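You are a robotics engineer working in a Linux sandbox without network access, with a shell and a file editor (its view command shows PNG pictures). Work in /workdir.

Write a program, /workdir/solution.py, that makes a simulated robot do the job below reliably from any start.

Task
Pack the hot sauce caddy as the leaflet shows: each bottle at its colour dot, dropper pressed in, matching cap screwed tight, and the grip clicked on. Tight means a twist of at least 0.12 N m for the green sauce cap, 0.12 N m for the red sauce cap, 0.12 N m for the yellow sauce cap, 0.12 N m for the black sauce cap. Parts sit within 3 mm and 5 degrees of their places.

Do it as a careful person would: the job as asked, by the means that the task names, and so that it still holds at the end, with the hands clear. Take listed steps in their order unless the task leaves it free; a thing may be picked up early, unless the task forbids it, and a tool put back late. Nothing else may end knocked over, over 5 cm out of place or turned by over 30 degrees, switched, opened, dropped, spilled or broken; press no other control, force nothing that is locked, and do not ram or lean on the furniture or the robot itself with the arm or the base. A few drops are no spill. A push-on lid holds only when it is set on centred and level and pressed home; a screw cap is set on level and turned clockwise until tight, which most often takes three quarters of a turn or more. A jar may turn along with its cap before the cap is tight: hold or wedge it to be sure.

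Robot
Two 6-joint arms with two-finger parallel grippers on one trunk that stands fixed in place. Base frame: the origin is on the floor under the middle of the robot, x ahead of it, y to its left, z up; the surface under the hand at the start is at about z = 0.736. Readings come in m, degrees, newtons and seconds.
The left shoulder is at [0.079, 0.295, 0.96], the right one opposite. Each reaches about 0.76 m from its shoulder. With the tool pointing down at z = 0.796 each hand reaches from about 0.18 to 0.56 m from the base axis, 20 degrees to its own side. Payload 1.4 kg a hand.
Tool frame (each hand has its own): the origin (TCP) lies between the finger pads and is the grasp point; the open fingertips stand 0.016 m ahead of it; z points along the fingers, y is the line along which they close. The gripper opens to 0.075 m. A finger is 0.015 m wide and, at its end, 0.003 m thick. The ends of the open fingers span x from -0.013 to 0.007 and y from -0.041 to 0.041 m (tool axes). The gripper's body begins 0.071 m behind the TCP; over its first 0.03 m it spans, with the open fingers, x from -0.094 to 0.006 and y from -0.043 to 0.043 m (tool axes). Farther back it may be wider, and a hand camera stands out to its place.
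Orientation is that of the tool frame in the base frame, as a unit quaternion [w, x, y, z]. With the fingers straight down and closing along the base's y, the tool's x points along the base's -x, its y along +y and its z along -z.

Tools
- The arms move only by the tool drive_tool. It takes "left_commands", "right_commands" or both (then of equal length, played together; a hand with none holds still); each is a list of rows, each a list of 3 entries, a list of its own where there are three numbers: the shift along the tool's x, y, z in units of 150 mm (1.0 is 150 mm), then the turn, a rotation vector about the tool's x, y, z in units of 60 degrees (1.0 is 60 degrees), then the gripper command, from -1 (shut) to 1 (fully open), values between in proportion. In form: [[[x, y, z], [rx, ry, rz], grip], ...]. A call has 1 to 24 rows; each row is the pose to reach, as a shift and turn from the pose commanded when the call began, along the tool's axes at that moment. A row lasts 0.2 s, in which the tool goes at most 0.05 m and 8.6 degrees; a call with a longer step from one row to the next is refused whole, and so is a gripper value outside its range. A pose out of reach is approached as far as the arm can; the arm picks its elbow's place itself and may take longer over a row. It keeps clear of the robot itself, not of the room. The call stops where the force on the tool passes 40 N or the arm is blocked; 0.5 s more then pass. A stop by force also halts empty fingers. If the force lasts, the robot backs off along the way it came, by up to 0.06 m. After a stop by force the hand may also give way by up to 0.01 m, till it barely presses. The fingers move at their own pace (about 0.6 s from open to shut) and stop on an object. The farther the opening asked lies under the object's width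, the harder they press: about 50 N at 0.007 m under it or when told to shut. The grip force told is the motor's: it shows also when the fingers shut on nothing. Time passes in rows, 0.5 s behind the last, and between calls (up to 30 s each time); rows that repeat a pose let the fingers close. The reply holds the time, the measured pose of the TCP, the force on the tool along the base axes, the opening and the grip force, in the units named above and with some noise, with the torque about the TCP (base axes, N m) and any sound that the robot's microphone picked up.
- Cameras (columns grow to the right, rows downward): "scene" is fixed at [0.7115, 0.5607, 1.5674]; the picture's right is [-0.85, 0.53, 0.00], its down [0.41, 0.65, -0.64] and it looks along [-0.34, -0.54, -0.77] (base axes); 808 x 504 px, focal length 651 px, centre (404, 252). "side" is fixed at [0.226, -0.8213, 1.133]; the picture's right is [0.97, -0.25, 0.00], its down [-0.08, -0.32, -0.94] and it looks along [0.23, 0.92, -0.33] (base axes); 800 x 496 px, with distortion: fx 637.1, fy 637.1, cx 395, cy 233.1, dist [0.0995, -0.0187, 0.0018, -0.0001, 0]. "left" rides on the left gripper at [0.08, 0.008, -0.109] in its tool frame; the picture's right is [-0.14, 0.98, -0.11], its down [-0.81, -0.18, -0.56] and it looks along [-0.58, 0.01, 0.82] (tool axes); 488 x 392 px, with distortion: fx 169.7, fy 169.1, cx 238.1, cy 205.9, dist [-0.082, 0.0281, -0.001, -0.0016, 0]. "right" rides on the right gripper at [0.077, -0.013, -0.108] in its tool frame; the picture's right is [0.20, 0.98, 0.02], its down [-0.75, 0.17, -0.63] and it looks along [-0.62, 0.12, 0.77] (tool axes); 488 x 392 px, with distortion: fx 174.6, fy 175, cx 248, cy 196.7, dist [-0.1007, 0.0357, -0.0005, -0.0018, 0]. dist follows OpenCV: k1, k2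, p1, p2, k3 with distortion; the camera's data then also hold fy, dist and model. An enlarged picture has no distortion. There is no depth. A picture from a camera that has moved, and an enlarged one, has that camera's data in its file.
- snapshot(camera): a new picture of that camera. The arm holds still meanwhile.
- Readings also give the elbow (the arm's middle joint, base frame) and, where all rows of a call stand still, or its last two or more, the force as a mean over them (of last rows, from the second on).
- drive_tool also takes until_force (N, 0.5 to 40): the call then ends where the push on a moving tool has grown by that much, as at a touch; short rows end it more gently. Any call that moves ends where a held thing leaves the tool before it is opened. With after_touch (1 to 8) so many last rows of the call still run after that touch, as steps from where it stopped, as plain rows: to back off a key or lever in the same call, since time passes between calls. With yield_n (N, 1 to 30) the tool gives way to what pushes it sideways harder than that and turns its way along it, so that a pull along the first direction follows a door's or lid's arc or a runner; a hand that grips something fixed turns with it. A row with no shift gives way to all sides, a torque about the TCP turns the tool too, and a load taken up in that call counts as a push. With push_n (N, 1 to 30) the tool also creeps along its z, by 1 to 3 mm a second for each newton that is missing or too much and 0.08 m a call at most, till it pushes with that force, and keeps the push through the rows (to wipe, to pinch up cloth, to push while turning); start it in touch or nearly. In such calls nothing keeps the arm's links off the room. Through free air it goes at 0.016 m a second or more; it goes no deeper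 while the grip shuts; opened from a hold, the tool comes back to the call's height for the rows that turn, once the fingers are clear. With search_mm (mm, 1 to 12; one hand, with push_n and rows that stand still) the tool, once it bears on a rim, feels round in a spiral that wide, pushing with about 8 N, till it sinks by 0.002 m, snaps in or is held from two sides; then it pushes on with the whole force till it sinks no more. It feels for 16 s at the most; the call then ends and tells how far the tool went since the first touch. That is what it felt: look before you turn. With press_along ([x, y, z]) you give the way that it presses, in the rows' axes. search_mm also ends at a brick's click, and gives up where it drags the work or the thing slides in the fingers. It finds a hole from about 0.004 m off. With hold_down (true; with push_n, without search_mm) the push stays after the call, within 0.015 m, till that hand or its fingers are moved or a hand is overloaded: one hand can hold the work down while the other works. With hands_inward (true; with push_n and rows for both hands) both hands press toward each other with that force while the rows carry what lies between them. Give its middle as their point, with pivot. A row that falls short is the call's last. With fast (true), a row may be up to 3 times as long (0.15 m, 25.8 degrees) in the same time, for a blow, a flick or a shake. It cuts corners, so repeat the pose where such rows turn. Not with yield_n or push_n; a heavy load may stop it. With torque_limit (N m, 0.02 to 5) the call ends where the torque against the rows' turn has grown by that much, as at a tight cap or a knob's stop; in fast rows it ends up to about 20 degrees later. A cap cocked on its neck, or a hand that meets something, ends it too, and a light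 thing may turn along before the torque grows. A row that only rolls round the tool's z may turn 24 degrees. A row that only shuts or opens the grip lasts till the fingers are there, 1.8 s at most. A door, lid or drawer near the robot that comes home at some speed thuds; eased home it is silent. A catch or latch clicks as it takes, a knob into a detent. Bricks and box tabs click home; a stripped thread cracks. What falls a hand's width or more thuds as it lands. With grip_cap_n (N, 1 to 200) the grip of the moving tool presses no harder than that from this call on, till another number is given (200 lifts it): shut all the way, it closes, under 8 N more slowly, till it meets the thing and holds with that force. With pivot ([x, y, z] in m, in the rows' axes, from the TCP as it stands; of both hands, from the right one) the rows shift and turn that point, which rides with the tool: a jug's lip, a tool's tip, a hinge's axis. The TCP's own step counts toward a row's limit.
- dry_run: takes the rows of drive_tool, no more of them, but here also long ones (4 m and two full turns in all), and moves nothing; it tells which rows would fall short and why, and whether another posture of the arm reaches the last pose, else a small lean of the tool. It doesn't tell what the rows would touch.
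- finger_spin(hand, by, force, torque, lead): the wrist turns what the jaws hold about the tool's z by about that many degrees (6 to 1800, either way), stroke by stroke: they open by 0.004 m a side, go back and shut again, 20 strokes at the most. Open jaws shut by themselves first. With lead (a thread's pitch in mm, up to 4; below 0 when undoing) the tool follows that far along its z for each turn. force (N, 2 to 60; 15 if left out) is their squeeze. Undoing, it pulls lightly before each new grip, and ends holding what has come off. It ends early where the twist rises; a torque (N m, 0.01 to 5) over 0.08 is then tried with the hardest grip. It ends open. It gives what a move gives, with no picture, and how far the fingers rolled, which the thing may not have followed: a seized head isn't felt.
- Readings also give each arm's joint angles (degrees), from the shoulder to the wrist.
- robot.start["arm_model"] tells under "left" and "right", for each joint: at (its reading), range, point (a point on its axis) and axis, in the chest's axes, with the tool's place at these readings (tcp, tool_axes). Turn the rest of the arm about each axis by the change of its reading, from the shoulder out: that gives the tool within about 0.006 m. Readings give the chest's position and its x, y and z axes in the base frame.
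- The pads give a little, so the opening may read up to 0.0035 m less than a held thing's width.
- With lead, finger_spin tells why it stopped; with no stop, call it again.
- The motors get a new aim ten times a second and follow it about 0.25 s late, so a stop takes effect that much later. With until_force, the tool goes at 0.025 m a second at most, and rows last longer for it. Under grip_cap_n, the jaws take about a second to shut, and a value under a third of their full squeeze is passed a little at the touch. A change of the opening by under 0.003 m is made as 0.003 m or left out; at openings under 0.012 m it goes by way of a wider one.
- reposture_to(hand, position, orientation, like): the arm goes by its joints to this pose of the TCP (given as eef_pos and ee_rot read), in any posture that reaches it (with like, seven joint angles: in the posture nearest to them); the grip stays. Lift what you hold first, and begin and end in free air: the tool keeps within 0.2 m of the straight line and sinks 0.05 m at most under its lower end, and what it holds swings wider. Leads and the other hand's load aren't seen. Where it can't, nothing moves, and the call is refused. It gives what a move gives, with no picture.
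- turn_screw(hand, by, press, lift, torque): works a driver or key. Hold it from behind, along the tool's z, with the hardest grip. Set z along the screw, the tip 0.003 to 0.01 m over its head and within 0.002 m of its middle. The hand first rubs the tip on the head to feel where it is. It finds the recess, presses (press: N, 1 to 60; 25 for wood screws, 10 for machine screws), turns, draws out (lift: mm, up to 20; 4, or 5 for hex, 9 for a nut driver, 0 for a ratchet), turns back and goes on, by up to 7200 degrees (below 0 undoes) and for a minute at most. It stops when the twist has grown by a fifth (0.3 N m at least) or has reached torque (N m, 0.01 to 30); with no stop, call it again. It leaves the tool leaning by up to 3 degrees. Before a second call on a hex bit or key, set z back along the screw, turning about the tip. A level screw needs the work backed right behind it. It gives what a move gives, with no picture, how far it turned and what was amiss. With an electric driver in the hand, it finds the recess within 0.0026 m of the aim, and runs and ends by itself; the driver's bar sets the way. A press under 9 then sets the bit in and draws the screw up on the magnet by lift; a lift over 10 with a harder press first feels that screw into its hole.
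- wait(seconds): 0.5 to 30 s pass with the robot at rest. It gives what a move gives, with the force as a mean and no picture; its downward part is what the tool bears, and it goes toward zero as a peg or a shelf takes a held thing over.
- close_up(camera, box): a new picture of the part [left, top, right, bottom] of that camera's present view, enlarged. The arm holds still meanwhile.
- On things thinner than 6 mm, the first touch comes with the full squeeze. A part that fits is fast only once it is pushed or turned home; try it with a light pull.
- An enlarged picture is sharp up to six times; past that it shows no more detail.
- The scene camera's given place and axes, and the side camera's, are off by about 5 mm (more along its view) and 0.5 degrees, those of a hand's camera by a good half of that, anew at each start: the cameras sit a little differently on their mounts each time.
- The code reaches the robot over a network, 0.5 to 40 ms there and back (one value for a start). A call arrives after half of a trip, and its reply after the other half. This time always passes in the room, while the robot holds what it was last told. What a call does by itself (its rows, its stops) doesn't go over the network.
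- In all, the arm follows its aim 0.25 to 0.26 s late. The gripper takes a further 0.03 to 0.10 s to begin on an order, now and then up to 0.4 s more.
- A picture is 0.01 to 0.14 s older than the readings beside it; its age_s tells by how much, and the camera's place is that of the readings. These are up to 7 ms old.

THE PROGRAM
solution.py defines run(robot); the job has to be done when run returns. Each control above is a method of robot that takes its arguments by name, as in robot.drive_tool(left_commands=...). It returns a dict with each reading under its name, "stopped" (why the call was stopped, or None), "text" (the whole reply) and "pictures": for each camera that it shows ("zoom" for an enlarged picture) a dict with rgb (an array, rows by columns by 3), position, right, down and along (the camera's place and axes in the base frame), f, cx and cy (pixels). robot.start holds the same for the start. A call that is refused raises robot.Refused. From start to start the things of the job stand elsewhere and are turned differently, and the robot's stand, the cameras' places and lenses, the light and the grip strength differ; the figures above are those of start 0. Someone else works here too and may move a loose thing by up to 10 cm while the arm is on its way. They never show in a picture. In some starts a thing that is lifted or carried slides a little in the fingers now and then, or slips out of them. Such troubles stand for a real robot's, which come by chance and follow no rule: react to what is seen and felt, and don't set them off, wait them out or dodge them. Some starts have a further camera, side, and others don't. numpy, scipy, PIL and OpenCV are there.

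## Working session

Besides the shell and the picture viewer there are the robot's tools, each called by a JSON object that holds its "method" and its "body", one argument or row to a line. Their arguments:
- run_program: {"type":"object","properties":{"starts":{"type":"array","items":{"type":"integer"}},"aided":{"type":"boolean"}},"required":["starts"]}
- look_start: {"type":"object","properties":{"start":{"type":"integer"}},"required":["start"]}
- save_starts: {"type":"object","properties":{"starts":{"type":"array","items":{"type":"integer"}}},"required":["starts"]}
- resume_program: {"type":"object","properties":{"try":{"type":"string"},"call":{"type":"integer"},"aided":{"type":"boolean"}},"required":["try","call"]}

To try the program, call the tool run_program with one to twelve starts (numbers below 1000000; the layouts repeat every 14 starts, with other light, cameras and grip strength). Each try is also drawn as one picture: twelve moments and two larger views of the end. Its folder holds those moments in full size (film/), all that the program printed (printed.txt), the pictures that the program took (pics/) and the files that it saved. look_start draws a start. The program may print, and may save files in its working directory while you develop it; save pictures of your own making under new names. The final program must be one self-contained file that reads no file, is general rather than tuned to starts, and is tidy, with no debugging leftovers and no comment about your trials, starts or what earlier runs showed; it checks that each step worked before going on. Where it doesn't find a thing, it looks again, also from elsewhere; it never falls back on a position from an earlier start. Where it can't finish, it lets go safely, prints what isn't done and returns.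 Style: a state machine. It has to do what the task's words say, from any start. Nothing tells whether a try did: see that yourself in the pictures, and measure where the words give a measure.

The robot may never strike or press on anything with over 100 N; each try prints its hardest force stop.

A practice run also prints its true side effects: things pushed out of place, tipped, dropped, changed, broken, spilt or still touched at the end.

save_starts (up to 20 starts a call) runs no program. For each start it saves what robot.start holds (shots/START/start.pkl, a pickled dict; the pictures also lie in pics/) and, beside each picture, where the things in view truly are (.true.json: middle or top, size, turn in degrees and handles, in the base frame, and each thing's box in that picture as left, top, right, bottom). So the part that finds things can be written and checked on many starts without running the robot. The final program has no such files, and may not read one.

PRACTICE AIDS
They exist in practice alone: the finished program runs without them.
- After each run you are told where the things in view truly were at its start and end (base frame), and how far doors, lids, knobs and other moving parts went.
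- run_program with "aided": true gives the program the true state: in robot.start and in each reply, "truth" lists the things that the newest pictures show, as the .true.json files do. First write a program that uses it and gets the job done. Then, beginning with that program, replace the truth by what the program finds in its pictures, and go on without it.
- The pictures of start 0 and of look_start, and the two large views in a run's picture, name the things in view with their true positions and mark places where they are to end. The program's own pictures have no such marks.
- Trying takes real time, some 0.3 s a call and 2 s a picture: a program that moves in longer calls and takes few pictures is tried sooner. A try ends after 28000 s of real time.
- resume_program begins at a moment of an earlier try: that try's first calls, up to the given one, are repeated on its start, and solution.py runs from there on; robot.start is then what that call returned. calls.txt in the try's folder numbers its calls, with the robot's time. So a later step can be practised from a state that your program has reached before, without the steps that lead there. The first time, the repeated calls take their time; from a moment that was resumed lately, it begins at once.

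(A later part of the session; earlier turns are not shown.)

```bash
cd /workdir && cat src/60_plan.py src/70_skills.py
```

```text
# ---------------------------------------------------------------- planning

ROOMY, TAKING_GAP, LEAVING_GAP, RETURN_GAP = 0.03, 0.016, 0.008, 0.006
STROKE_STEP = 5 * DEG


def lifted(tools, height):
    """Tool poses moved as nearly upward as goes without moving along the line of closing."""
    closing = tools[..., :3, 1]
    return shifted(tools, height * unit(UP - closing * closing[..., 2:]))


def longest_run(flags):
    """The indices of the longest unbroken run of true flags in a ring."""
    breaks = np.flatnonzero(~np.r_[False, flags, flags, False])
    k = np.diff(breaks).argmax()
    return np.arange(breaks[k], breaks[k + 1] - 1) % len(flags)


class Planner:
    """Chooses grasps and paths that the arms can reach and that touch nothing."""

    def __init__(self, station):
        self.station = station

    def obstacles(self, arm, ignore=()):
        return [part for part in self.station.known() if part is not arm.held and part not in ignore]

    def clearance(self, points, obstacles, pads=0.0):
        """For each set of points, the least room between them and the table or an obstacle."""
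        room = np.minimum(points[..., 2] - self.station.level, 2 * ROOMY)
        for body in obstacles:
            sized = body.sized
            box = apply(sized, body.shape.vertices)
            low, high = box.min(0) - 1.4 * ROOMY, box.max(0) + 1.4 * ROOMY
            near = np.nonzero((points[..., 1] > low[1]) & (points[..., 1] < high[1]) & (points[..., 2] < high[2]))
            inside = ((points[near] > low) & (points[near] < high)).all(-1)
            near = tuple(index[inside] for index in near)
            for first in range(0, inside.sum(), 20000):
                some = tuple(index[first:first + 20000] for index in near)
                room[some] = np.minimum(room[some], body.shape.distance(apply(inv(sized), points[some])))
        return np.minimum((room - pads).min(-1), ROOMY)

    def rate(self, arm, tools, opening, obstacles, lift, most=60):
        """The cost of having the hand at each pose and raising it from there; infinite where it can't be."""
        q = arm.rough_solve(np.stack([tools, lifted(tools, lift)]))
        slack = arm.slack(q)
        cost = (0.012 / (np.maximum(slack, 0) + 0.012) * [[1.5], [0.7]]).sum(0) + 0.08 * q[0, :, 5] ** 2
        cost += 0.5 * np.maximum(0.9 - q[0, :, 2], 0) + 0.4 * (q[0, :, 4] - np.pi / 2) ** 2
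        cost[slack.min(0) < 0] = np.inf
        cost[np.argsort(cost)[most:]] = np.inf
        able = np.isfinite(cost)
        points = arm.hand_cloud(q[:, able], opening)
        pads = np.interp(norm(points[0, :1] - tools[able][:1, None, :3, 3]), (0.02, 0.07), (0, 4 * MM))
        room = self.clearance(points, obstacles, pads).min(0)
        cost[able] += np.where(room > 0, 0.006 / (np.abs(room) + 0.002), np.inf)
        return cost

    def best_hold(self, arm, part, grasp, poses, gap, lift, ignore=(), leans=(0,)):
        """The cheapest way to have a grasp on a part at one of some poses: cost, index, tool in the part's axes."""
        tips = [pose(rot(0, lean * DEG), (0, 8 * MM * lean * DEG, 0)) for lean in leans]
        holds = np.concatenate([tip @ part.kind.turns @ grasp.tool(part.scale) for tip in tips])
        tools = (np.asarray(poses)[:, None] @ holds).reshape(-1, 4, 4)
        cost = self.rate(arm, tools, grasp.width * part.scale + gap, self.obstacles(arm, ignore), lift)
        cost = cost.reshape(len(poses), -1) + np.repeat(np.abs(leans), len(part.kind.turns)) / 4
        index, hold = np.unravel_index(cost.argmin(), cost.shape)
        return cost.min(), index, holds[hold]

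    def transfer(self, part, goals, rise, drop, leans=(0,)):
        """The arm and grasp that take a part from where it is to one of the goals, or None."""
        best = None
        for arm, grasp in itertools.product(self.station.arms, part.kind.grasps):
            if best and grasp.cost > best.cost:
                continue
            taking, _, hold = self.best_hold(arm, part, grasp, [part.pose], TAKING_GAP, rise, [part], leans)
            if np.isfinite(taking):
                leaving, index, _ = self.best_hold(arm, part, grasp, goals, LEAVING_GAP, drop, [part])
                cost = grasp.cost + taking + leaving
                if cost < (best.cost if best else np.inf):
                    best = SimpleNamespace(cost=cost, arm=arm, grasp=grasp, hold=hold, goal=goals[index])
        return best

    def strokes(self, arm, cap, ignore):
        """For each grasp on a cap: tool poses clockwise round it, the hand's points there, and which are free."""
        turns = pose(rot(2, np.arange(0, -2 * np.pi, -STROKE_STEP)), cap.pose[:3, 3])
        for grasp in CAP_GRASPS:
            tools = turns @ grasp.tool(cap.scale)
            q = arm.rough_solve(tools)
            points, free = arm.hand_cloud(q, grasp.width * cap.scale + RETURN_GAP), arm.slack(q) > 0
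            free[free] = self.clearance(points[free], self.obstacles(arm, ignore)) > MM
            yield grasp, tools, points, free

    def screwing(self, bottle, cap, dropper):
        """How one hand holds a bottle and the other turns its cap, or None."""
        best = None
        for turner, holder in itertools.permutations(self.station.arms):
            holds = np.concatenate([shifted(BOTTLE.turns, bottle.pose[:3, 3]) @ grasp.tool(bottle.scale)
                                    for grasp in NECK_GRASPS])
            opening = NECK_GRASPS[0].width * bottle.scale + TAKING_GAP
            costs = self.rate(holder, holds, opening, self.obstacles(holder, [bottle]), 0.04)
            strokes = list(self.strokes(turner, cap, [cap, dropper])) if np.isfinite(costs).any() else ()
            for k in np.argsort(costs)[:min(np.isfinite(costs).sum(), 10)]:
                hand = holder.hand_at(holder.rough_solve(holds[k]), opening - TAKING_GAP)
                for grasp, tools, points, free in strokes:
                    free = free.copy()
                    free[free] = self.clearance(points[free], hand) > 6 * MM
                    run = longest_run(free)[:19]
                    cost = costs[k] + 40 / max(len(run) - 1, 1) + 14 * (grasp.slant - 0.24) ** 2
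                    if len(run) > 4 and (not best or cost < best.cost):
                        best = SimpleNamespace(cost=cost, turner=turner, holder=holder, grasp=grasp,
                                               hold=shifted(holds[k], -bottle.pose[:3, 3]),
                                               stroke=shifted(tools[run], -cap.pose[:3, 3]))
        return best

    def vantage(self, arm, points, not_near=()):
        """Joints that keep an arm aside and out of the fixed cameras' sight, with its own camera on the points."""
        station, camera = self.station, self.station.cameras[arm.side]
        x, y, z, yaw, slant, roll = np.random.default_rng(0).uniform(
            (0.2, 0.3, 0.25, -0.8, 0, -0.5), (0.4, 0.53, 0.4, 1.2, 0.9, 1.6), (2500, 6)).T
        q = arm.joints_for(pose(rot(2, yaw * arm.sign) @ DOWN @ rot(1, -slant) @ rot(2, -roll * arm.sign),
                                np.column_stack([x, -y * arm.sign, z + station.level])))
        q = q[(arm.slack(q) > 2 * DEG) & (q[:, 1] > -18 * DEG) & (np.abs(arm.spine(q)[..., 1]).min(1) > 0.29)]
        mount = arm.mount.local()
        in_tool = apply(inv(arm.predict(q)), points)
        local = apply(inv(mount), in_tool)
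        pixels = camera.pixels(local)
        seen = ((pixels > 15) & (pixels < camera.size - 15)).all(-1)
        for body in (*arm.fingers, arm.palm):
            eye, *ends = apply(inv(body.offset), np.vstack([mount[:3, 3], in_tool[seen]]))
            seen[seen] = ~body.shape.hides(np.array(ends), eye, 8 * MM)
        worth = (seen * np.minimum(0.4 / norm(local), 1) ** 2).mean(1)
        for fixed in station.fixed_cameras():
            eye = fixed.frame.world()[:3, 3]
            spine = arm.spine(q) - eye
            aside = np.sum(spine ** 2, -1)[..., None] - (spine @ unit(points - eye).T) ** 2
            worth -= (aside < 0.075 ** 2).any(1).mean(1)
        for eye in not_near:
            worth -= np.exp(-(norm(apply(arm.predict(q), [mount[:3, 3]])[:, 0] - eye) / 0.09) ** 2)
        return q[worth.argmax()]

    def raised(self, arm, q, height, nearer=0.0):
        """Joints that hold the hand higher, and nearer if asked or where the arm's reach ends."""
        T = lifted(arm.predict(q), height)
        inward = unit((arm.base - T[:3, 3]) * [1, 1, 0])
        options = arm.rough_solve(shifted(T, np.arange(nearer, 0.25, 0.005)[:, None] * inward))
        within_reach = options[:, 2] > min(q[2], arm.LOW[2] + arm.SPARE[2])
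        return np.clip(options[np.argmax(within_reach)], arm.LOW + DEG, arm.HIGH - DEG)

    def route(self, arm, goal):
        """Joint waypoints to a goal along which the hand and its load keep clear of everything."""
        other = self.station.partner(arm)
        obstacles = self.obstacles(arm) + other.hand_at(other.q, other.gap)
        ends = np.array([arm.q, goal])
        at_ends = arm.cloud(ends)
        room_at_ends = self.clearance(at_ends, obstacles)
        detours = list(itertools.product((0.03, 0.06, 0.1, 0.15, 0.21), (0, 0.035)))
        starts, stops = ([q] + [self.raised(arm, q, *detour) for detour in detours] for q in ends)
        over = [None, *(np.r_[ends[:, 0].mean(), np.array(q) * DEG, ends[:, 4:].mean(0)]
                        for q in ((0, 80, 80), (-15, 85, 75)))]
        checked = {}

        def shortfall(a, b):
            key = a.tobytes(), b.tobytes()
            if key not in checked:
                along = arm.cloud(np.linspace(a, b, int(arm.sweep(a, b) / 0.015) + 2))
                away = norm(along[:, None] - at_ends).min(-1)
                needed = np.minimum((room_at_ends - 2 * MM + 0.15 * away).min(1), 0.022)
                checked[key] = max((needed - self.clearance(along, obstacles)).max(), 0)
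            return checked[key]

        options = [[q for q in (arm.q, a, middle, b, goal) if q is not None]
                   for middle in over for a in starts for b in stops]
        options.sort(key=lambda way: sum(arm.sweep(a, b) for a, b in zip(way, way[1:])))
        best = np.inf, None
        for way in options:
            legs = sorted(zip(way, way[1:]), key=lambda leg: arm.sweep(*leg))
            if all(shortfall(*leg) < best[0] - MM for leg in legs):
                best = max(shortfall(*leg) for leg in legs), way
        debug("route", arm.side, "short %.1f" % (best[0] / MM), room_at_ends / MM, len(checked))  # DEV
        if best[0] > 0.016:
            raise Trouble(f"the {arm.side} arm has no free way")
        return [b for a, b in zip(best[1], best[1][1:]) if arm.sweep(a, b) > 1e-4]


# ---------------------------------------------------------------- moving, taking and setting down

IN_HAND = np.array([1.5 * MM, 0.4 * MM, 1.5 * MM, 0.7 * DEG, 2.5 * DEG, 0.7 * DEG])


class Worker:
    """The skills that all steps share. One arm works while the other stands aside and watches."""

    def __init__(self, station):
        self.station, self.planner, self.arm = station, Planner(station), None

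    def travel(self, arm, goal, pace=0.034):
        if arm.lost_aim:
            arm.regain_aim()
        path = [arm.q]
        for q in self.planner.route(arm, goal):
            share = np.linspace(0, 1, int(arm.sweep(path[-1], q) / pace) + 3)[1:, None]
            path += list(path[-1] + (q - path[-1]) * (share - np.sin(2 * np.pi * share) / 10))
        arm.follow(path)

    def stand_aside(self, arm):
        caddy = self.station.caddy
        points = apply(caddy.pose, corners((-0.07, 0, 0.07), (-0.07, 0, 0.07), (0.05, 0.12, 0.19)))
        self.travel(arm, self.planner.vantage(arm, points if caddy.found else self.station.workspace(0.1)))

    def engage(self, arm):
        if self.arm not in (None, arm):
            self.stand_aside(self.arm)
        self.arm = arm

    def glide(self, T, pace=0.012, **options):
        """Moves the tool straight to a pose."""
        arm, start = self.arm, self.arm.world()
        turn, shift = to_rotvec(T[:3, :3] @ start[:3, :3].T), T[:3, 3] - start[:3, 3]
        shares = np.linspace(0, 1, int(max(norm(shift), 0.15 * norm(turn)) / pace) + 2)[1:]
        return arm.follow([arm.solve(pose(to_matrix(turn * s) @ start[:3, :3], start[:3, 3] + shift * s))
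                           for s in shares], **options)

    def set_fingers(self, opening, force=200):
        self.arm.opening = min(opening, WIDEST)
        self.arm.send([self.arm.q + self.arm.lead(self.arm.q, 0) + self.arm.push] * 5, grip_cap_n=force)

    def look(self, *parts):
        return self.station.look(*parts)

    def approach(self, part, hold, width, height=0.045):
        """Brings the open hand over a part and makes sure that the part is still there."""
        arm = self.arm
        arm.opening = min(width + TAKING_GAP, WIDEST)
        self.travel(arm, self.planner.raised(arm, arm.solve(part.pose @ hold), height))
        part.frame.loosen(spread(2, 0.3, 0.2, 2))
        if not self.look(part)[0]:
            part.found = False
            raise Trouble(f"the {part} isn't where it was")

    def take(self, part, plan, rise, force=200):
        self.engage(plan.arm)
        arm, width = self.arm, plan.grasp.width * part.scale
        self.approach(part, plan.hold, width)
        target = part.pose @ plan.hold
        self.glide(lifted(target, 0.025), 0.008, free=True)
        self.glide(target, 0.006, free=True)
        miss = arm.settle(target, 0.9 * MM, tries=6)
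        self.set_fingers(0, force)
        debug("take", versus(self.station, part), "miss %.1f gap %.1f of %.1f" % (miss / MM, arm.gap / MM, width / MM))  # DEV
        if not -4.5 * MM < arm.gap - width < 3 * MM:
            raise Trouble(f"the fingers missed the {part}")
        T = inv(arm.world()) @ part.pose
        pinch, across = apply(plan.hold, [PAD])[0], unit(plan.hold[:3, 1] * [1, 1, 0])
        R = swing(T[:3, :3] @ across, [0, 1, 0]) @ T[:3, :3]
        T = pose(R, apply(T, [pinch])[0] * [1, 0, 1] - R @ pinch)
        self.station.attach(part, arm, IN_HAND, arm.world() @ T)
        arm.held = part
        self.glide(lifted(arm.world(), rise), 0.006)
        self.look(part)
        debug("held", versus(self.station, part), to_rotvec(part.frame.T[:3, :3] @ R.T) / DEG, (part.frame.T - T)[:3, 3] / MM)  # DEV

    def tool_for(self, goal):
        """The tool pose that puts the held part at a pose."""
        return goal @ inv(self.arm.held.frame.local())

    def best_turn(self, goal, drop):
        """The turn of the held part about its axis that suits the arm best at a goal."""
        arm, turns = self.arm, self.arm.held.kind.turns
        cost = self.planner.rate(arm, self.tool_for(goal @ turns), arm.gap + LEAVING_GAP,
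                                 self.planner.obstacles(arm), drop)
        if not np.isfinite(cost.min()):
            raise Trouble(f"the {arm.held} can't be set down as it is held")
        return turns[cost.argmin()]

    def foot(self):
        """Points round the lower end of the held part, in the tool's axes."""
        part = self.arm.held
        x, y, _ = part.shape.vertices.max(0) * part.scale
        return apply(part.frame.local(), corners((-x, x), (-y, y), (0,)))

    def poise(self, entry, tolerance, tries=12):
        """Holds the part just off a pose, so that the shoulder alone can swing it down there."""
        arm, foot = self.arm, self.foot()
        q = arm.rough_solve(self.tool_for(entry))
        above = arm.predict(q - self.swing_down(2.5 * MM))
        way = unit((apply(above, foot) - apply(arm.predict(q), foot)).mean(0))
        return arm.settle(above, tolerance, foot, 0.8 * way, tries)

    def swing_down(self, depth):
        return np.eye(6)[1] * depth / self.arm.levers(self.arm.q, self.foot().mean(0))[1]

    def line_up(self, base, seat, height, tolerance):
        """Holds the part over its seat on a base part, by sight. Gives the seat, turned as the part will sit."""
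        arm, part = self.arm, self.arm.held
        seat = seat @ self.best_turn(base.pose @ seat, height)
        entry = shifted(seat, height * UP)
        self.travel(arm, self.planner.raised(arm, arm.solve(self.tool_for(base.pose @ entry)), 0.018))
        for attempt in range(4):
            part.frame.loosen(IN_HAND / (1 + 4 * attempt))
            base.frame.loosen(spread(1.5, 0.1, 0.05, 1) / (1 + 4 * attempt))
            if not all(self.look(base, part)):
                raise Trouble(f"the {part} or the {base} isn't where it was")
            miss = self.poise(base.pose @ entry, tolerance, 0)
            debug("line_up", "%.2f" % (miss / MM), versus(self.station, part), "||", versus(self.station, base))  # DEV
            if miss < 2 * tolerance:
                break
            if not attempt:
                self.glide(self.tool_for(shifted(base.pose @ entry, 0.009 * UP)), 0.004, free=True)
            self.poise(base.pose @ entry, tolerance)
        return seat

    def offset(self, base, seat):
        """The pose of the held part in the axes of its seat."""
        return inv(base.pose @ seat) @ self.arm.held.pose

    def peck(self, base, seat, height, tolerance, tries=8):
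        """Dips the held part at the opening of its seat, a little elsewhere each time, until it goes in."""
        arm = self.arm
        for attempt in range(tries):
            aside = tolerance * np.sqrt(max(attempt - 1, 0)) * rot(2, 2.4 * attempt)[:, 0]
            self.poise(base.pose @ shifted(seat, aside + height * UP), tolerance)
            for _ in range(2):
                over = self.offset(base, seat)[2, 3] - height
                arm.follow(np.linspace(arm.q, arm.q + self.swing_down(over + 4.5 * MM), 4)[1:])
                E = self.offset(base, seat)  # DEV
                debug("peck", attempt, E[:3, 3] / MM, "of %.1f" % (height / MM), to_rotvec(E[:3, :3]) / DEG, self.arm.force)  # DEV
                if self.offset(base, seat)[2, 3] < height - 2.5 * MM:
                    return True
            arm.follow([arm.q - self.swing_down(3.5 * MM)])
        return False

    def pressing(self, force):
        """The lead that makes the arm press down at the held part with a force."""
        return self.arm.exerting(self.arm.q, -force * UP, self.arm.held.centre)

    def release(self, parent, rise=0.04):
        arm, part = self.arm, self.arm.held
        arm.follow([arm.q] * 2, rest=0)
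        self.station.attach(part, parent, spread(1.5, 1.5, 1.5, 1.5))
        arm.held = None
        self.set_fingers(arm.gap + LEAVING_GAP + 2 * MM)
        self.glide(shifted(arm.world(), 0.02 * UP), 0.007)
        arm.follow(np.linspace(arm.q, self.planner.raised(arm, arm.q, rise - 0.02), 3)[1:])
```

```bash
cd /workdir && cat devlib.py loadsrc.py ed.py m.py; echo ------; cat tmp/sol_insert.py; echo ------; cat tmp/sol_survey.py; echo -----; cat tmp/det.py
```

```text
# dev helpers executed after the sources
import sys,time,pickle,traceback
np.set_printoptions(precision=1,suppress=True,linewidth=200,floatmode='fixed')
DEV=SimpleNamespace(log=None,n=0,calls=0,truth=[],pics=True)
def debug(*a):
    if DEV.log is None: DEV.log=open('log.txt','w')
    print('[%d]'%DEV.calls,*a,file=DEV.log,flush=True)
def debug_fit(st,body,first,traces):
    e=st.estimator; x=e.x; out=[]; sur=e.surprise if traces else 0
    for t0 in first:
        view=t0.view; DEV.n+=1; cam=([k for k,c in st.cameras.items() if c.frame is view.frame] or['?'])[0]
        rel=lambda:apply(inv(view.frame.world()),[body.centre])[0]; e.x=e.kept; a=rel(); e.x=x; d=norm(rel()-a)
        ok=[t for t in traces if t.view is view]; f=ok[0] if ok else Trace(view,body,st.blockers())
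        if not ok:
            f.merit=0
            if len(f.ids): f.search(4); f.equations(1.3)
        out.append('#%d %s %s%.2f/%.1f d%.1f'%(DEV.n,cam[:2],'' if ok else '!',f.merit,t0.share,d/MM))
        if not DEV.pics: continue
        im=view.rgb.copy()
        for t,c in((t0,(255,0,255)),(f,(0,255,255))):
            for p in t.pixels: cv2.circle(im,tuple((p*16).astype(int)),8 if t is t0 else 14,c,-1,cv2.LINE_AA,4)
        lo=np.maximum(t0.pixels.min(0)-60,0).astype(int); hi=(t0.pixels.max(0)+60).astype(int); im=im[lo[1]:hi[1],lo[0]:hi[0]].copy()
        cv2.putText(im,'%d %.2f'%(DEV.n,f.merit),(3,14),0,.5,(255,255,0),1)
        os.makedirs('fits',exist_ok=True); cv2.imwrite('fits/%04d.jpg'%DEV.n,im[...,::-1],[1,90])
    debug('  fit',body if isinstance(body,Part) else 'other','x2 %.0f'%sur,' '.join(out))
class Spy:
    def __init__(s,robot): s.r=robot; s.start=robot.start; s.Refused=robot.Refused
    def __getattr__(s,n):
        def f(**k):
            r=getattr(s.r,n)(**k); DEV.calls+=1; DEV.last=r
            if r.get('truth'): DEV.truth=r['truth']
            if r.get('stopped'): debug('STOPPED',r['stopped'])
            for l in r['text'].split('\n'):
                if n not in('close_up','snapshot') and not l.startswith(('time','left','right','chest','truth')): debug('TEXT',l[:200])
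            return r
        return f
def true_pose(t,kind,scale):
    R=rot(2,t['yaw']*DEG)@rot(1,t['tilt']*DEG)
    return pose(R,t['centre']-R@(kind.shape.centre*scale))
def seed(st,truth,noise=3):
    scale=[t for t in truth if t['name']=='tall divider'][0]['size'][2]/.176; dr=iter(st.droppers)
    for t in truth:
        n=t['name']; w=n.split()
        p={'sauce caddy':st.caddy,'low divider':st.low,'tall divider':st.tall,'caddy grip':st.grip}.get(n) or (next(dr) if n=='dropper insert' else st.bottles[w[0]] if w[-1]=='bottle' else st.caps[w[0]] if w[-1]=='cap' else None)
        if p: st.attach(p,st.table,spread(noise,noise if p is not st.caddy else 0,.2,noise),true_pose(t,p.kind,scale)); p.found=True
        if p is st.caddy: st.table.T[2,3]=t['foot_top_z'][0]; p.frame.T[2,3]=0
    return scale
def show(p): T=p.pose; return '%s %s yaw %.1f tilt %.1f'%(p,p.centre/MM,heading(T[:3,0])/DEG,tilt_of(T)/DEG)
def versus(st,p):
    c=[t for t in DEV.truth if t['name'].split()[-1] in (p.kind.name.split()[-1],'insert' if p.kind is DROPPER else '')]
    if not c: return show(p)
    t=min(c,key=lambda t:norm(t['centre']-p.centre)); return show(p)+' | true %s yaw %s tilt %s'%(np.array(t['centre'])/MM,t['yaw'],t['tilt'])
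def offline(s):
    import dev_util
    st=Station(SimpleNamespace(start=dev_util.load(s))); DEV.truth=dev_util.truth(s); st.estimator.size=seed(st,DEV.truth); return st
def checkpoint(st,name,**more):
    e=st.estimator; m=e.members; ix=lambda o:None if o is None else m.index(o)
    d=dict(start=st.robot.start,P=e.P,size=e.size,more=more,found=[p.found for p in st.parts],members=[
        dict(parent=ix(f.parent),T=f.T) if isinstance(f,Frame) else dict({k:getattr(f,k) for k in 'errors q aim extra sense opening push lost_aim'.split()},held=f.held and st.parts.index(f.held)) for f in m])
    pickle.dump(d,open(name+'.pkl','wb')); debug('CHECKPOINT',name)
def resume(robot,file,make=lambda r:Station(r)):
    file=glob.glob('/workdir/runs/'+file+'.pkl')[0]; d=pickle.load(open(file,'rb')); now=robot.start
    robot.start=d.get('start') or pickle.load(open('/workdir/shots/%s/start.pkl'%file.split('start')[1].split('/')[0],'rb'))
    made=make(robot); st=getattr(made,'station',made); e=st.estimator; m=e.members; e.P=np.pad(d['P'],(0,len(e.x)-len(d['P']))); e.size=d['size']
    for p,f in zip(st.parts,d['found']): p.found=f
    for f,s in zip(m,d['members']):
        if isinstance(f,Frame): f.parent=None if s['parent'] is None else m[s['parent']]; f.T=s['T']
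        else: f.__dict__.update(s); f.held=None if s['held'] is None else st.parts[s['held']]
    for a in st.arms: a.read(now)
    DEV.more=d['more']; return made
def assembled(st,x,y,yaw,capz=124):
    s=st.scale*MM; c=st.caddy.frame; z=np.zeros(6); c.place(st.table,pose(rot(2,yaw*DEG),(x,y,0)),z)
    st.low.frame.place(c,pose(rot(2,np.pi/2),(0,0,FLOOR*s)),z); st.tall.frame.place(c,pose(p=(0,0,FLOOR*s)),z)
    for col,cell,d in zip(COLOURS,CELLS,st.droppers):
        b=st.bottles[col].frame; b.place(c,pose(p=np.array([*cell,1])*(DOT_X,DOT_Y,FLOOR)*s),z); d.frame.place(b,pose(p=132.5*s*UP),z); st.caps[col].frame.place(b,pose(p=capz*s*UP),z)
def replay(s,k=0,st=None,make=lambda r:Station(r)):
    d=sorted(glob.glob('/workdir/runs/*_start%d/survey0.pkl'%s))[-1].rsplit('/',1)[0]; S=pickle.load(open(d+'/survey%d.pkl'%k,'rb')); cache={}; made=None
    if st is None: made=resume(SimpleNamespace(start=S['last']),d.split('/')[-1]+'/aside%d'%k,make); st=getattr(made,'station',made)
    else:
        for a in st.arms: a.read(S['last'])
    def close_up(camera,box):
        c=st.cameras[camera]; zoom=c.size[0]/(box[2]-box[0]); f=c.f*zoom; hi=bool(f>1.15*S['panos'][camera,False]['f'] and (camera,True) in S['panos']); p=S['panos'][camera,hi]; DEV.calls+=1
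        if (camera,hi) not in cache: cache[camera,hi]=cv2.imread(d+'/pano%d_%s_%d.jpg'%(k,camera,hi))[...,::-1].copy()
        m=((np.array(box[:2])+box[2:])/2-c.centre)/c.f; u=m
        for _ in range(9): r2=min(u@u,3); u=m/(1+c.bulge[0]*r2+c.bulge[1]*r2**2)
        cen=c.size/2-u*f; g=f/p['f']; sh=cen-.5-g*(np.array([p['cx'],p['cy']])-.5)
        if abs(g-1)<.03: g=1.; f=p['f']; sh=np.round(cen-np.array([p['cx'],p['cy']])); cen=sh+[p['cx'],p['cy']]
        return {'pictures':{'zoom':dict(rgb=cv2.warpAffine(cache[camera,hi],np.column_stack([g*np.eye(2),sh]),c.size.tolist()),f=f,cx=cen[0],cy=cen[1])}}
    for n,c in st.cameras.items(): c.panorama=lambda pts,n=n,c=c:View(dict(S['panos'][n,False],rgb=cv2.imread(d+'/pano%d_%s_0.jpg'%(k,n))[...,::-1]),c.frame)
    st.robot.close_up=close_up; DEV.truth=S['truth']; return made or st
import glob
for _f in sorted(glob.glob('/workdir/src/*.py'))+['/workdir/devlib.py']: exec(compile(open(_f).read(),_f,'exec'))
import glob
def sub(name,a,b,count=1):
    p=glob.glob(f'/workdir/src/*{name}*.py')[0] if '.' not in name else '/workdir/'+name
    s=open(p).read(); assert a in s,(name,a[:60]); open(p,'w').write(s.replace(a,b) if count==0 else s.replace(a,b,count))
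def between(name,a,b,new):
    p=glob.glob(f'/workdir/src/*{name}*.py')[0] if '.' not in name else '/workdir/'+name
    s=open(p).read(); i=s.index(a); j=s.index(b,i+1) if b else len(s); open(p,'w').write(s[:i]+new+s[j:])
import sys,os
from dev_util import *
# m.py run cols width ids/files...
run,cols,w=sys.argv[1],int(sys.argv[2]),int(sys.argv[3]); ims=[]
d=(glob.glob(f'/workdir/runs/{run}') or [run])[0]
for f in sys.argv[4:]:
    i=rd(f'{d}/fits/{int(f):04d}.jpg' if f.isdigit() else f'{d}/{f}'); k=min(w/i.shape[1],.72*w/i.shape[0])
    ims.append(cv2.resize(i,None,fx=k,fy=k,interpolation=cv2.INTER_AREA if k<1 else cv2.INTER_CUBIC))
save('a.png',tile(ims,cols))
------
exec(open('/workdir/loadsrc.py').read())
def begin(robot):
    robot=Spy(robot); st=Station(robot); w=Worker(st); sc=seed(st,robot.start['truth'])
    for a in st.arms:
        a.opening=.04; w.stand_aside(a); st.calibrate_mount(a)
    st.look(*st.known())
    debug('scale',sc,st.scale,'level',st.level)
    return st,w
def move_caddy(st,w):
    c=st.caddy; goals=[pose(rot(2,y*DEG),(.39,st.caddy.centre[1],st.level)) for y in(0,)]
    p=w.planner.transfer(c,goals,.015,.015); debug(p.arm.side,p.cost,p.grasp.point,p.grasp.slant/DEG)
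    w.take(c,p,.02); a=w.arm; G=p.goal@w.best_turn(p.goal,.015)
    w.travel(a,a.solve(w.tool_for(shifted(G,.02*UP)))); c.frame.loosen(spread(1,1,1,1)); w.look(c); G[2,3]=st.level; w.glide(w.tool_for(shifted(G,-.001*UP)),.006); w.release(st.table)
    st.attach(c,st.table,spread(3,0,0,3),G); w.look(c); debug(versus(st,c))
def insert(st,w,part,base,seat,depth,rise,tol=.45*MM,forces=(8,)):
    p=w.planner.transfer(part,[base.pose@seat],rise,depth+.004,(0,-5,5,-9,9) if part is st.low else (0,)); debug(part,p.arm.side,p.cost,p.grasp.point/MM,p.grasp.slant/DEG,p.grasp.width)
    w.take(part,p,rise); a=w.arm
    seat=w.line_up(base,seat,depth,tol)
    assert w.peck(base,seat,depth,tol)
    for h in(depth/2,0,-.003) if depth>.02 else ():
        w.glide(w.tool_for(shifted(base.pose@seat,h*UP)),.004); E=inv(base.pose@seat)@part.pose
        debug('h %.1f'%(h/MM),E[:3,3]/MM,to_rotvec(E[:3,:3])/DEG,a.force)
    for f in forces:
        a.follow([a.q]*3,w.pressing(f)); E=inv(base.pose@seat)@part.pose; debug('f',f,E[:3,3]/MM,to_rotvec(E[:3,:3])/DEG,a.force)
    w.release(base.frame); base.frame.loosen(spread(1.5,0.1,0.1,1)); w.look(base,part); E=inv(base.pose@seat)@part.pose; debug('end',E[:3,3]/MM,to_rotvec(E[:3,:3])/DEG,versus(st,part),versus(st,base))
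def run(robot):
  try:
    st,w=begin(robot); move_caddy(st,w); s=st.scale*MM
    insert(st,w,st.low,st.caddy,pose(rot(2,np.pi/2),(0,0,FLOOR*s)),(RIM-FLOOR)*s,.024)
    insert(st,w,st.tall,st.caddy,pose(p=(0,0,FLOOR*s)),(RIM-FLOOR)*s,.024)
    for c,cell in zip(COLOURS,CELLS): insert(st,w,st.bottles[c],st.caddy,pose(p=np.array([*cell,1])*(DOT_X,DOT_Y,FLOOR)*s),(RIM-FLOOR)*s,.015,.8*MM,())
    w.stand_aside(w.arm); checkpoint(st,'bottles')
  except Exception: debug(traceback.format_exc()); print(traceback.format_exc()[-100:])
------
exec(open('/workdir/loadsrc.py').read())
def run(robot):
  try:
    robot=Spy(robot); st=Station(robot); w=Worker(st); DEV.pics=False; eyes=[]
    for k in range(2):
        for a in st.arms:
            a.opening=.04; w.travel(a,w.planner.vantage(a,st.workspace(.1),eyes)); eyes.append(a.mount.world()[:3,3])
            if not k: st.calibrate_mount(a)
        st.call('wait',seconds=.5); checkpoint(st,'aside%d'%k); last={k:v for k,v in DEV.last.items() if k!='pictures'}; out={}
        for n,c in st.cameras.items():
            for t in (0,)if k else ((0,6) if n in('left','right') else (0,5)):
                p=c.panorama(np.vstack([st.workspace(.04),st.workspace(.04)+.16*UP]),t); cv2.imwrite('pano%d_%s_%d.jpg'%(k,n,t>3),p.rgb[...,::-1],[1,96,cv2.IMWRITE_JPEG_SAMPLING_FACTOR,cv2.IMWRITE_JPEG_SAMPLING_FACTOR_444]); out[n,t>3]=dict(f=p.f,cx=p.centre[0]+.5,cy=p.centre[1]+.5)
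        pickle.dump(dict(panos=out,last=last,truth=robot.start['truth']),open('survey%d.pkl'%k,'wb'))
  except Exception: debug(traceback.format_exc()); print(traceback.format_exc()[-100:])
-----
exec(open('/workdir/loadsrc.py').read())
drop=sys.argv[1].split(',')
for s in map(int,sys.argv[2:]):
    os.system('rm -rf /workdir/tmp/d%d; mkdir /workdir/tmp/d%d'%(s,s)); os.chdir('/workdir/tmp/d%d'%s); DEV.log=None; DEV.n=DEV.calls=0
    st=replay(s); [st.cameras.pop(n,0) for n in drop]; S=Search(st); o=[]; t0=time.time()
    for p in [st.caddy,*st.bottles.values(),st.grip,st.tall,st.low,*st.caps.values(),*st.boards,st.leaflet,*st.droppers]:
        S.find(p); debug(versus(st,p))
        if not p.found: o.append('MISSING %s'%p); continue
        if not p.kind.grasps: o.append('%s %s y%.0f'%(str(p)[:2],np.int32(p.pose[:2,3]/MM),heading(p.pose[:3,0])/DEG)+(' %s'%np.int32(np.diag(p.offset)[:2]*(268,218)) if p.kind is BOARD else '')); continue
        c=[t for t in DEV.truth if all(w in t['name'] for w in str(p).split())]; t=min(c,key=lambda t:norm(t['centre']-p.centre)); e=(p.centre-t['centre'])/MM; dt=tilt_of(p.pose)/DEG-t['tilt']
        if p is st.caddy: e0=e
        if norm(e-e0)>6 or abs(dt)>3: o.append('%s %s t%.0f'%(p,e-e0,dt))
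    print(s,'%.0fs'%(time.time()-t0),DEV.calls,e0,'|'.join(o)); del st.robot.close_up; checkpoint(st,'found')
```

```bash
cd /workdir && cat tmp/sol_cap.py; echo ------; cat tmp/sol_screw.py; echo ------; cat tmp/sol_twohand.py; echo -----; cat dev_util.py
```

```text
exec(open('/workdir/loadsrc.py').read())
def state(w,base,seat,tag):
    a=w.arm; E=w.offset(base,seat); J=a.jacobian(a.q)
    debug(tag,E[:3,3]/MM,to_rotvec(E[:3,:3])/DEG,'F',a.force,'T',a.torque*100); DEV.rows.append((a.side,a.q,a.aim,a.force,a.torque)); pickle.dump(DEV.rows,open('rows.pkl','wb'))
def run(robot):
  try:
    robot=Spy(robot); st=resume(robot,'019_start11/bottles'); w=Worker(st); DEV.rows=[]
    s=st.scale*MM
    for b in st.bottles.values():
        T=b.frame.T; b.frame.place(st.caddy.frame,pose(p=(*T[:2,3],FLOOR*s)),spread(2,.2,.1,0))
    for a in st.arms: a.lost_aim=True
    w.arm=st.arms[0]; st.caps['green'].frame.T[:2,3]=(.407,.295); st.caps['green'].frame.loosen(spread(3,1,0,0))
    for c,part in zip(('green','black','red'),(st.droppers[0],st.droppers[3],st.droppers[1])): part.frame.place(st.bottles[c].frame,pose(p=(0,0,133.3*s)),spread(.1,.5,.1,0))
    st.look(st.caddy,*st.bottles.values(),*st.droppers,st.caps['green'])
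    for c in('green','black'):
        part=st.caps[c]; base=st.bottles[c]; seat=pose(p=(0,0,122*s)); depth=19*s; tol=.5*MM
        p=w.planner.transfer(part,[base.pose@seat],.02,depth+.02); debug(part,p.arm.side,p.cost,p.grasp.point/MM,p.grasp.slant/DEG,p.grasp.width)
        w.take(part,p,.02); a=w.arm
        seat=w.line_up(base,seat,depth,tol)
        debug(w.peck(base,seat,depth,tol,3))
        for h in(.012,.008,.004,0):
            w.glide(w.tool_for(shifted(base.pose@seat,h*UP)),.004); state(w,base,seat,'h%d'%(h/MM))
        for f in(4,8):
            a.follow([a.q]*3,w.pressing(f)); state(w,base,seat,'f%d'%f)
        w.release(base.frame); base.frame.loosen(spread(1.5,0.1,0.1,1)); w.look(base,part); E=inv(base.pose@seat)@part.pose; debug('end',E[:3,3]/MM,to_rotvec(E[:3,:3])/DEG,versus(st,part),versus(st,base))
    w.stand_aside(w.arm); checkpoint(st,'droppers')
  except Exception: checkpoint(st,'droppers'); debug(traceback.format_exc()); print(traceback.format_exc()[-100:])
------
exec(open('/workdir/loadsrc.py').read())
def state(w,base,seat,tag):
    a=w.arm; E=w.offset(base,seat); J=a.jacobian(a.q)
    debug(tag,E[:3,3]/MM,to_rotvec(E[:3,:3])/DEG,'F',a.force,'T',a.torque*100); DEV.rows.append((a.side,a.q,a.aim,a.force,a.torque)); pickle.dump(DEV.rows,open('rows.pkl','wb'))
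def strokes(w,cap,axis):
    st=w.station; best=(0,); ang=np.arange(360,0,-5)*DEG
    for a in st.arms:
      for g in CAP.grasps[:10]:
        tools=axis@pose(rot(2,ang))@g.tool(st.scale); q=a.rough_solve(tools); ok=a.slack(q)>0
        ok[ok]=w.planner.clearance(a.hand_cloud(q[ok],g.width*st.scale+.006),w.planner.obstacles(a,[cap,*st.droppers]))>1*MM
        run=0; top=0
        for i in range(144):
            run=run+1 if ok[i%72] else 0
            top=max(top,run); val=min(run,22)/(1+6*(g.slant-.24)**2)
            if val>best[0]: best=val,a,g,tools[np.arange(i-run+1,i+1)%72]
        debug(a.side,g.slant/DEG,top*5)
    return best[1:]
def run(robot):
  try:
    robot=Spy(robot); st=resume(robot,'024_start11/screw'); w=Worker(st); DEV.rows=[]; s=st.scale*MM
    cap,b=st.caps['black'],st.bottles['black']; w.arm=st.arms[0]; w.glide(lifted(w.arm.world(),.04)); cap.frame.T[2,3]-=.004; b.frame.T[0,3]+=.004; b.frame.loosen(spread(2,0,0,0)); cap.frame.loosen(spread(.5,1,1,0)); w.look(cap,b); axis=pose(p=cap.pose[:3,3])
    a,g,tools=strokes(w,cap,axis); debug(a.side,g.slant/DEG,len(tools)*5); tools=tools[1:-1][:25]
    w.engage(a); a.opening=g.width*st.scale+.008
    w.travel(a,w.planner.raised(a,a.solve(tools[0]),.04)); w.look(cap); w.glide(tools[0],.006,free=True)
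    def yaws():
        c=st.cameras['side']; c.shoot(c.box_around([b.centre,cap.centre],.05))
        return [(np.array(t['centre'])/MM,t['yaw'],t['tilt']) for t in DEV.truth if t['name'].startswith('black')]
    for F in(None,10,10,10,10,10,10,10,20,28):
        b.frame.loosen(spread(1,0,0,0)); cap.frame.loosen(spread(0,1,0,0)); w.look(cap); d=cap.pose[:3,3]-axis[:3,3]; axis=shifted(axis,d); tools=shifted(tools,d); debug(versus(st,cap)); a.settle(tools[0],.6*MM,tries=4)
        if F: w.set_fingers(0,200)
        for i in range(1,len(tools),6):
            path=[a.solve(T) for T in tools[i:i+6]]; q0=a.q
            a.follow(path,[a.exerting(q,-(F or 0)*UP,cap.centre) for q in path])
            dq=(a.rough_solve(axis@pose(rot(2,-.01))@inv(axis)@a.world())-a.rough_solve(a.world()))/.01
            tau=a.STIFFNESS*(a.aim-a.q-a.lead(a.q,np.sign(dq)))
            E=a.world()@inv(tools[i:i+6][-1]); 
            debug(F,i,'lag %.1f'%(to_rotvec(E[:3,:3])[2]/DEG),'off',(apply(E,[cap.centre])[0]-cap.centre)/MM,'tau %.2f j6 %.2f read %.2f'%(tau@dq,tau[5]*dq[5],a.torque[2]),a.force,*sum(yaws(),()))
        a.follow([a.q]*2,rest=0); w.set_fingers(g.width*st.scale+.006)
        a.follow([a.solve(T) for T in tools[::-1]],free=True)
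    checkpoint(st,'screw')
  except Exception: debug(traceback.format_exc()); print(traceback.format_exc()[-100:])
------
exec(open('/workdir/loadsrc.py').read())
def state(w,base,seat,tag):
    a=w.arm; E=w.offset(base,seat); J=a.jacobian(a.q)
    debug(tag,E[:3,3]/MM,to_rotvec(E[:3,:3])/DEG,'F',a.force,'T',a.torque*100); DEV.rows.append((a.side,a.q,a.aim,a.force,a.torque)); pickle.dump(DEV.rows,open('rows.pkl','wb'))
def run(robot):
  try:
    robot=Spy(robot); st=resume(robot,'025_start11/screw'); w=Worker(st); s=st.scale*MM
    cap,b=st.caps['black'],st.bottles['black']; w.arm=st.arms[0]; w.glide(lifted(w.arm.world(),.04))
    b.frame.loosen(spread(2,0,0,0)); w.look(cap,b)
    p=w.planner.screwing(b,cap,st.droppers[3]); debug(p.turner.side,p.grasp.slant/DEG,len(p.stroke)*5)
    def yaws():
        c=st.cameras['side']; c.shoot(c.box_around([b.centre,cap.centre],.1))
        return [(np.array(t['centre'])/MM,t['yaw'],t['tilt']) for t in DEV.truth if t['name'].startswith('black')]
    h=w.arm=p.holder; h.opening=.039; T=shifted(p.hold,b.pose[:3,3])
    w.travel(h,w.planner.raised(h,h.solve(T),.05)); b.frame.loosen(spread(1,0,0,0)); w.look(cap,b); T=shifted(p.hold,b.pose[:3,3]); w.glide(T,.006,free=True); w.look(cap,b); h.settle(shifted(p.hold,b.pose[:3,3]),.7*MM); w.set_fingers(0); debug('gap',h.gap/MM,yaws())
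    a=w.arm=p.turner; a.opening=.036; tools=shifted(p.stroke,cap.pose[:3,3])
    w.travel(a,w.planner.raised(a,a.solve(tools[0]),.04)); b.frame.loosen(spread(1,0,.3,0)); w.look(cap); tools=shifted(p.stroke,cap.pose[:3,3]); w.glide(tools[0],.006,free=True)
    checkpoint(st,'held')
    for n in range(3):
        a.settle(tools[0],.6*MM,tries=4); w.set_fingers(0,200)
        for i in range(1,len(tools),1):
            a.follow([a.solve(T) for T in tools[i:i+1]]); t=[a.torque[2]]
            E=a.world()@inv(tools[i]); 
            for k in range(2): st.call('wait',seconds=1); t.append(a.torque[2])
            debug(i,'lag %.1f'%(to_rotvec(E[:3,:3])[2]/DEG),'read',np.array(t)*100,'holder %.2f'%h.torque[2],a.force,*sum(yaws(),()))
        a.follow([a.q]*2,rest=0); w.set_fingers(.034)
        a.follow([a.solve(T) for T in tools[::-1]],free=True)
    debug(st.call('wait',seconds=1)['text'])
  except Exception: debug(traceback.format_exc()); print(traceback.format_exc()[-100:])
-----
import pickle, json, glob, numpy as np, cv2
def load(s): return pickle.load(open(f'/workdir/shots/{s}/start.pkl','rb'))
def truth(s):
    out={}
    for f in glob.glob(f'/workdir/shots/{s}/pics/*.true.json'):
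        for t in json.load(open(f))['things']:
            out[(t['name'],tuple(t['centre']))]=t
    return sorted(out.values(),key=lambda t:t['name'])
def save(n,im): cv2.imwrite('/workdir/tmp/'+n,im[...,::-1] if im.ndim==3 else im)
def tile(ims,cols,size=None):
    if size: ims=[cv2.resize(i,size,interpolation=cv2.INTER_AREA) for i in ims]
    h=max(i.shape[0] for i in ims);w=max(i.shape[1] for i in ims)
    rows=(len(ims)+cols-1)//cols
    o=np.zeros((rows*h,cols*w,3),np.uint8)
    for k,i in enumerate(ims):
        if i.ndim==2: i=np.dstack([i]*3)
        o[k//cols*h:k//cols*h+i.shape[0],k%cols*w:k%cols*w+i.shape[1]]=i
    return o
def rd(f): return cv2.imread(f)[...,::-1].copy()
def proj(p,X):
    d=np.asarray(X,float)-np.array(p['position']); z=d@np.array(p['along'])
    x=d@np.array(p['right'])/z; y=d@np.array(p['down'])/z
    if 'dist' in p:
        k1,k2,p1,p2,k3=p['dist']; r=x*x+y*y; g=1+k1*r+k2*r*r+k3*r**3
        x,y=x*g+2*p1*x*y+p2*(r+2*x*x), y*g+p1*(r+2*y*y)+2*p2*x*y
    return np.stack([p['f']*x+p['cx'],p.get('fy',p['f'])*y+p['cy']],-1)
def ortho(p,z,x=(0.15,0.85),y=(-0.6,0.65),res=0.002):
    X,Y=np.meshgrid(np.arange(x[1],x[0],-res),np.arange(y[1],y[0],-res),indexing='ij')
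    uv=proj(p,np.stack([X,Y,0*X+z],-1)).astype(np.float32)-0.5
    return cv2.remap(p['rgb'],uv[...,0],uv[...,1],cv2.INTER_LINEAR)
def rect(p,o,ex_,ey_,ur,vr,ppm,sc=1,step=10):
    U,V=np.meshgrid(np.arange(ur[0],ur[1],1/ppm),np.arange(vr[1],vr[0],-1/ppm))
    X=np.array(o)+sc*1e-3*(U[...,None]*ex_+V[...,None]*np.array(ey_))
    uv=proj(p,X).astype(np.float32)-0.5
    im=cv2.remap(p['rgb'],uv[...,0],uv[...,1],cv2.INTER_CUBIC)
    im=(255*(im/255)**.7).astype(np.uint8); g=im.copy()
    for u in range(-300,300,step):
        x=int((u-ur[0])*ppm); cv2.line(g,(x,0),(x,2000),(0,255,255),1); y=int((vr[1]-u)*ppm); cv2.line(g,(0,y),(2000,y),(0,255,255),1)
    im=cv2.addWeighted(im,.75,g,.25,0)
    for u in range(-300,300,step):
        cv2.putText(im,str(u),(int((u-ur[0])*ppm)-6,10),0,.33,(0,0,255)); cv2.putText(im,str(u),(0,int((vr[1]-u)*ppm)+3),0,.33,(0,0,255))
    return im
```

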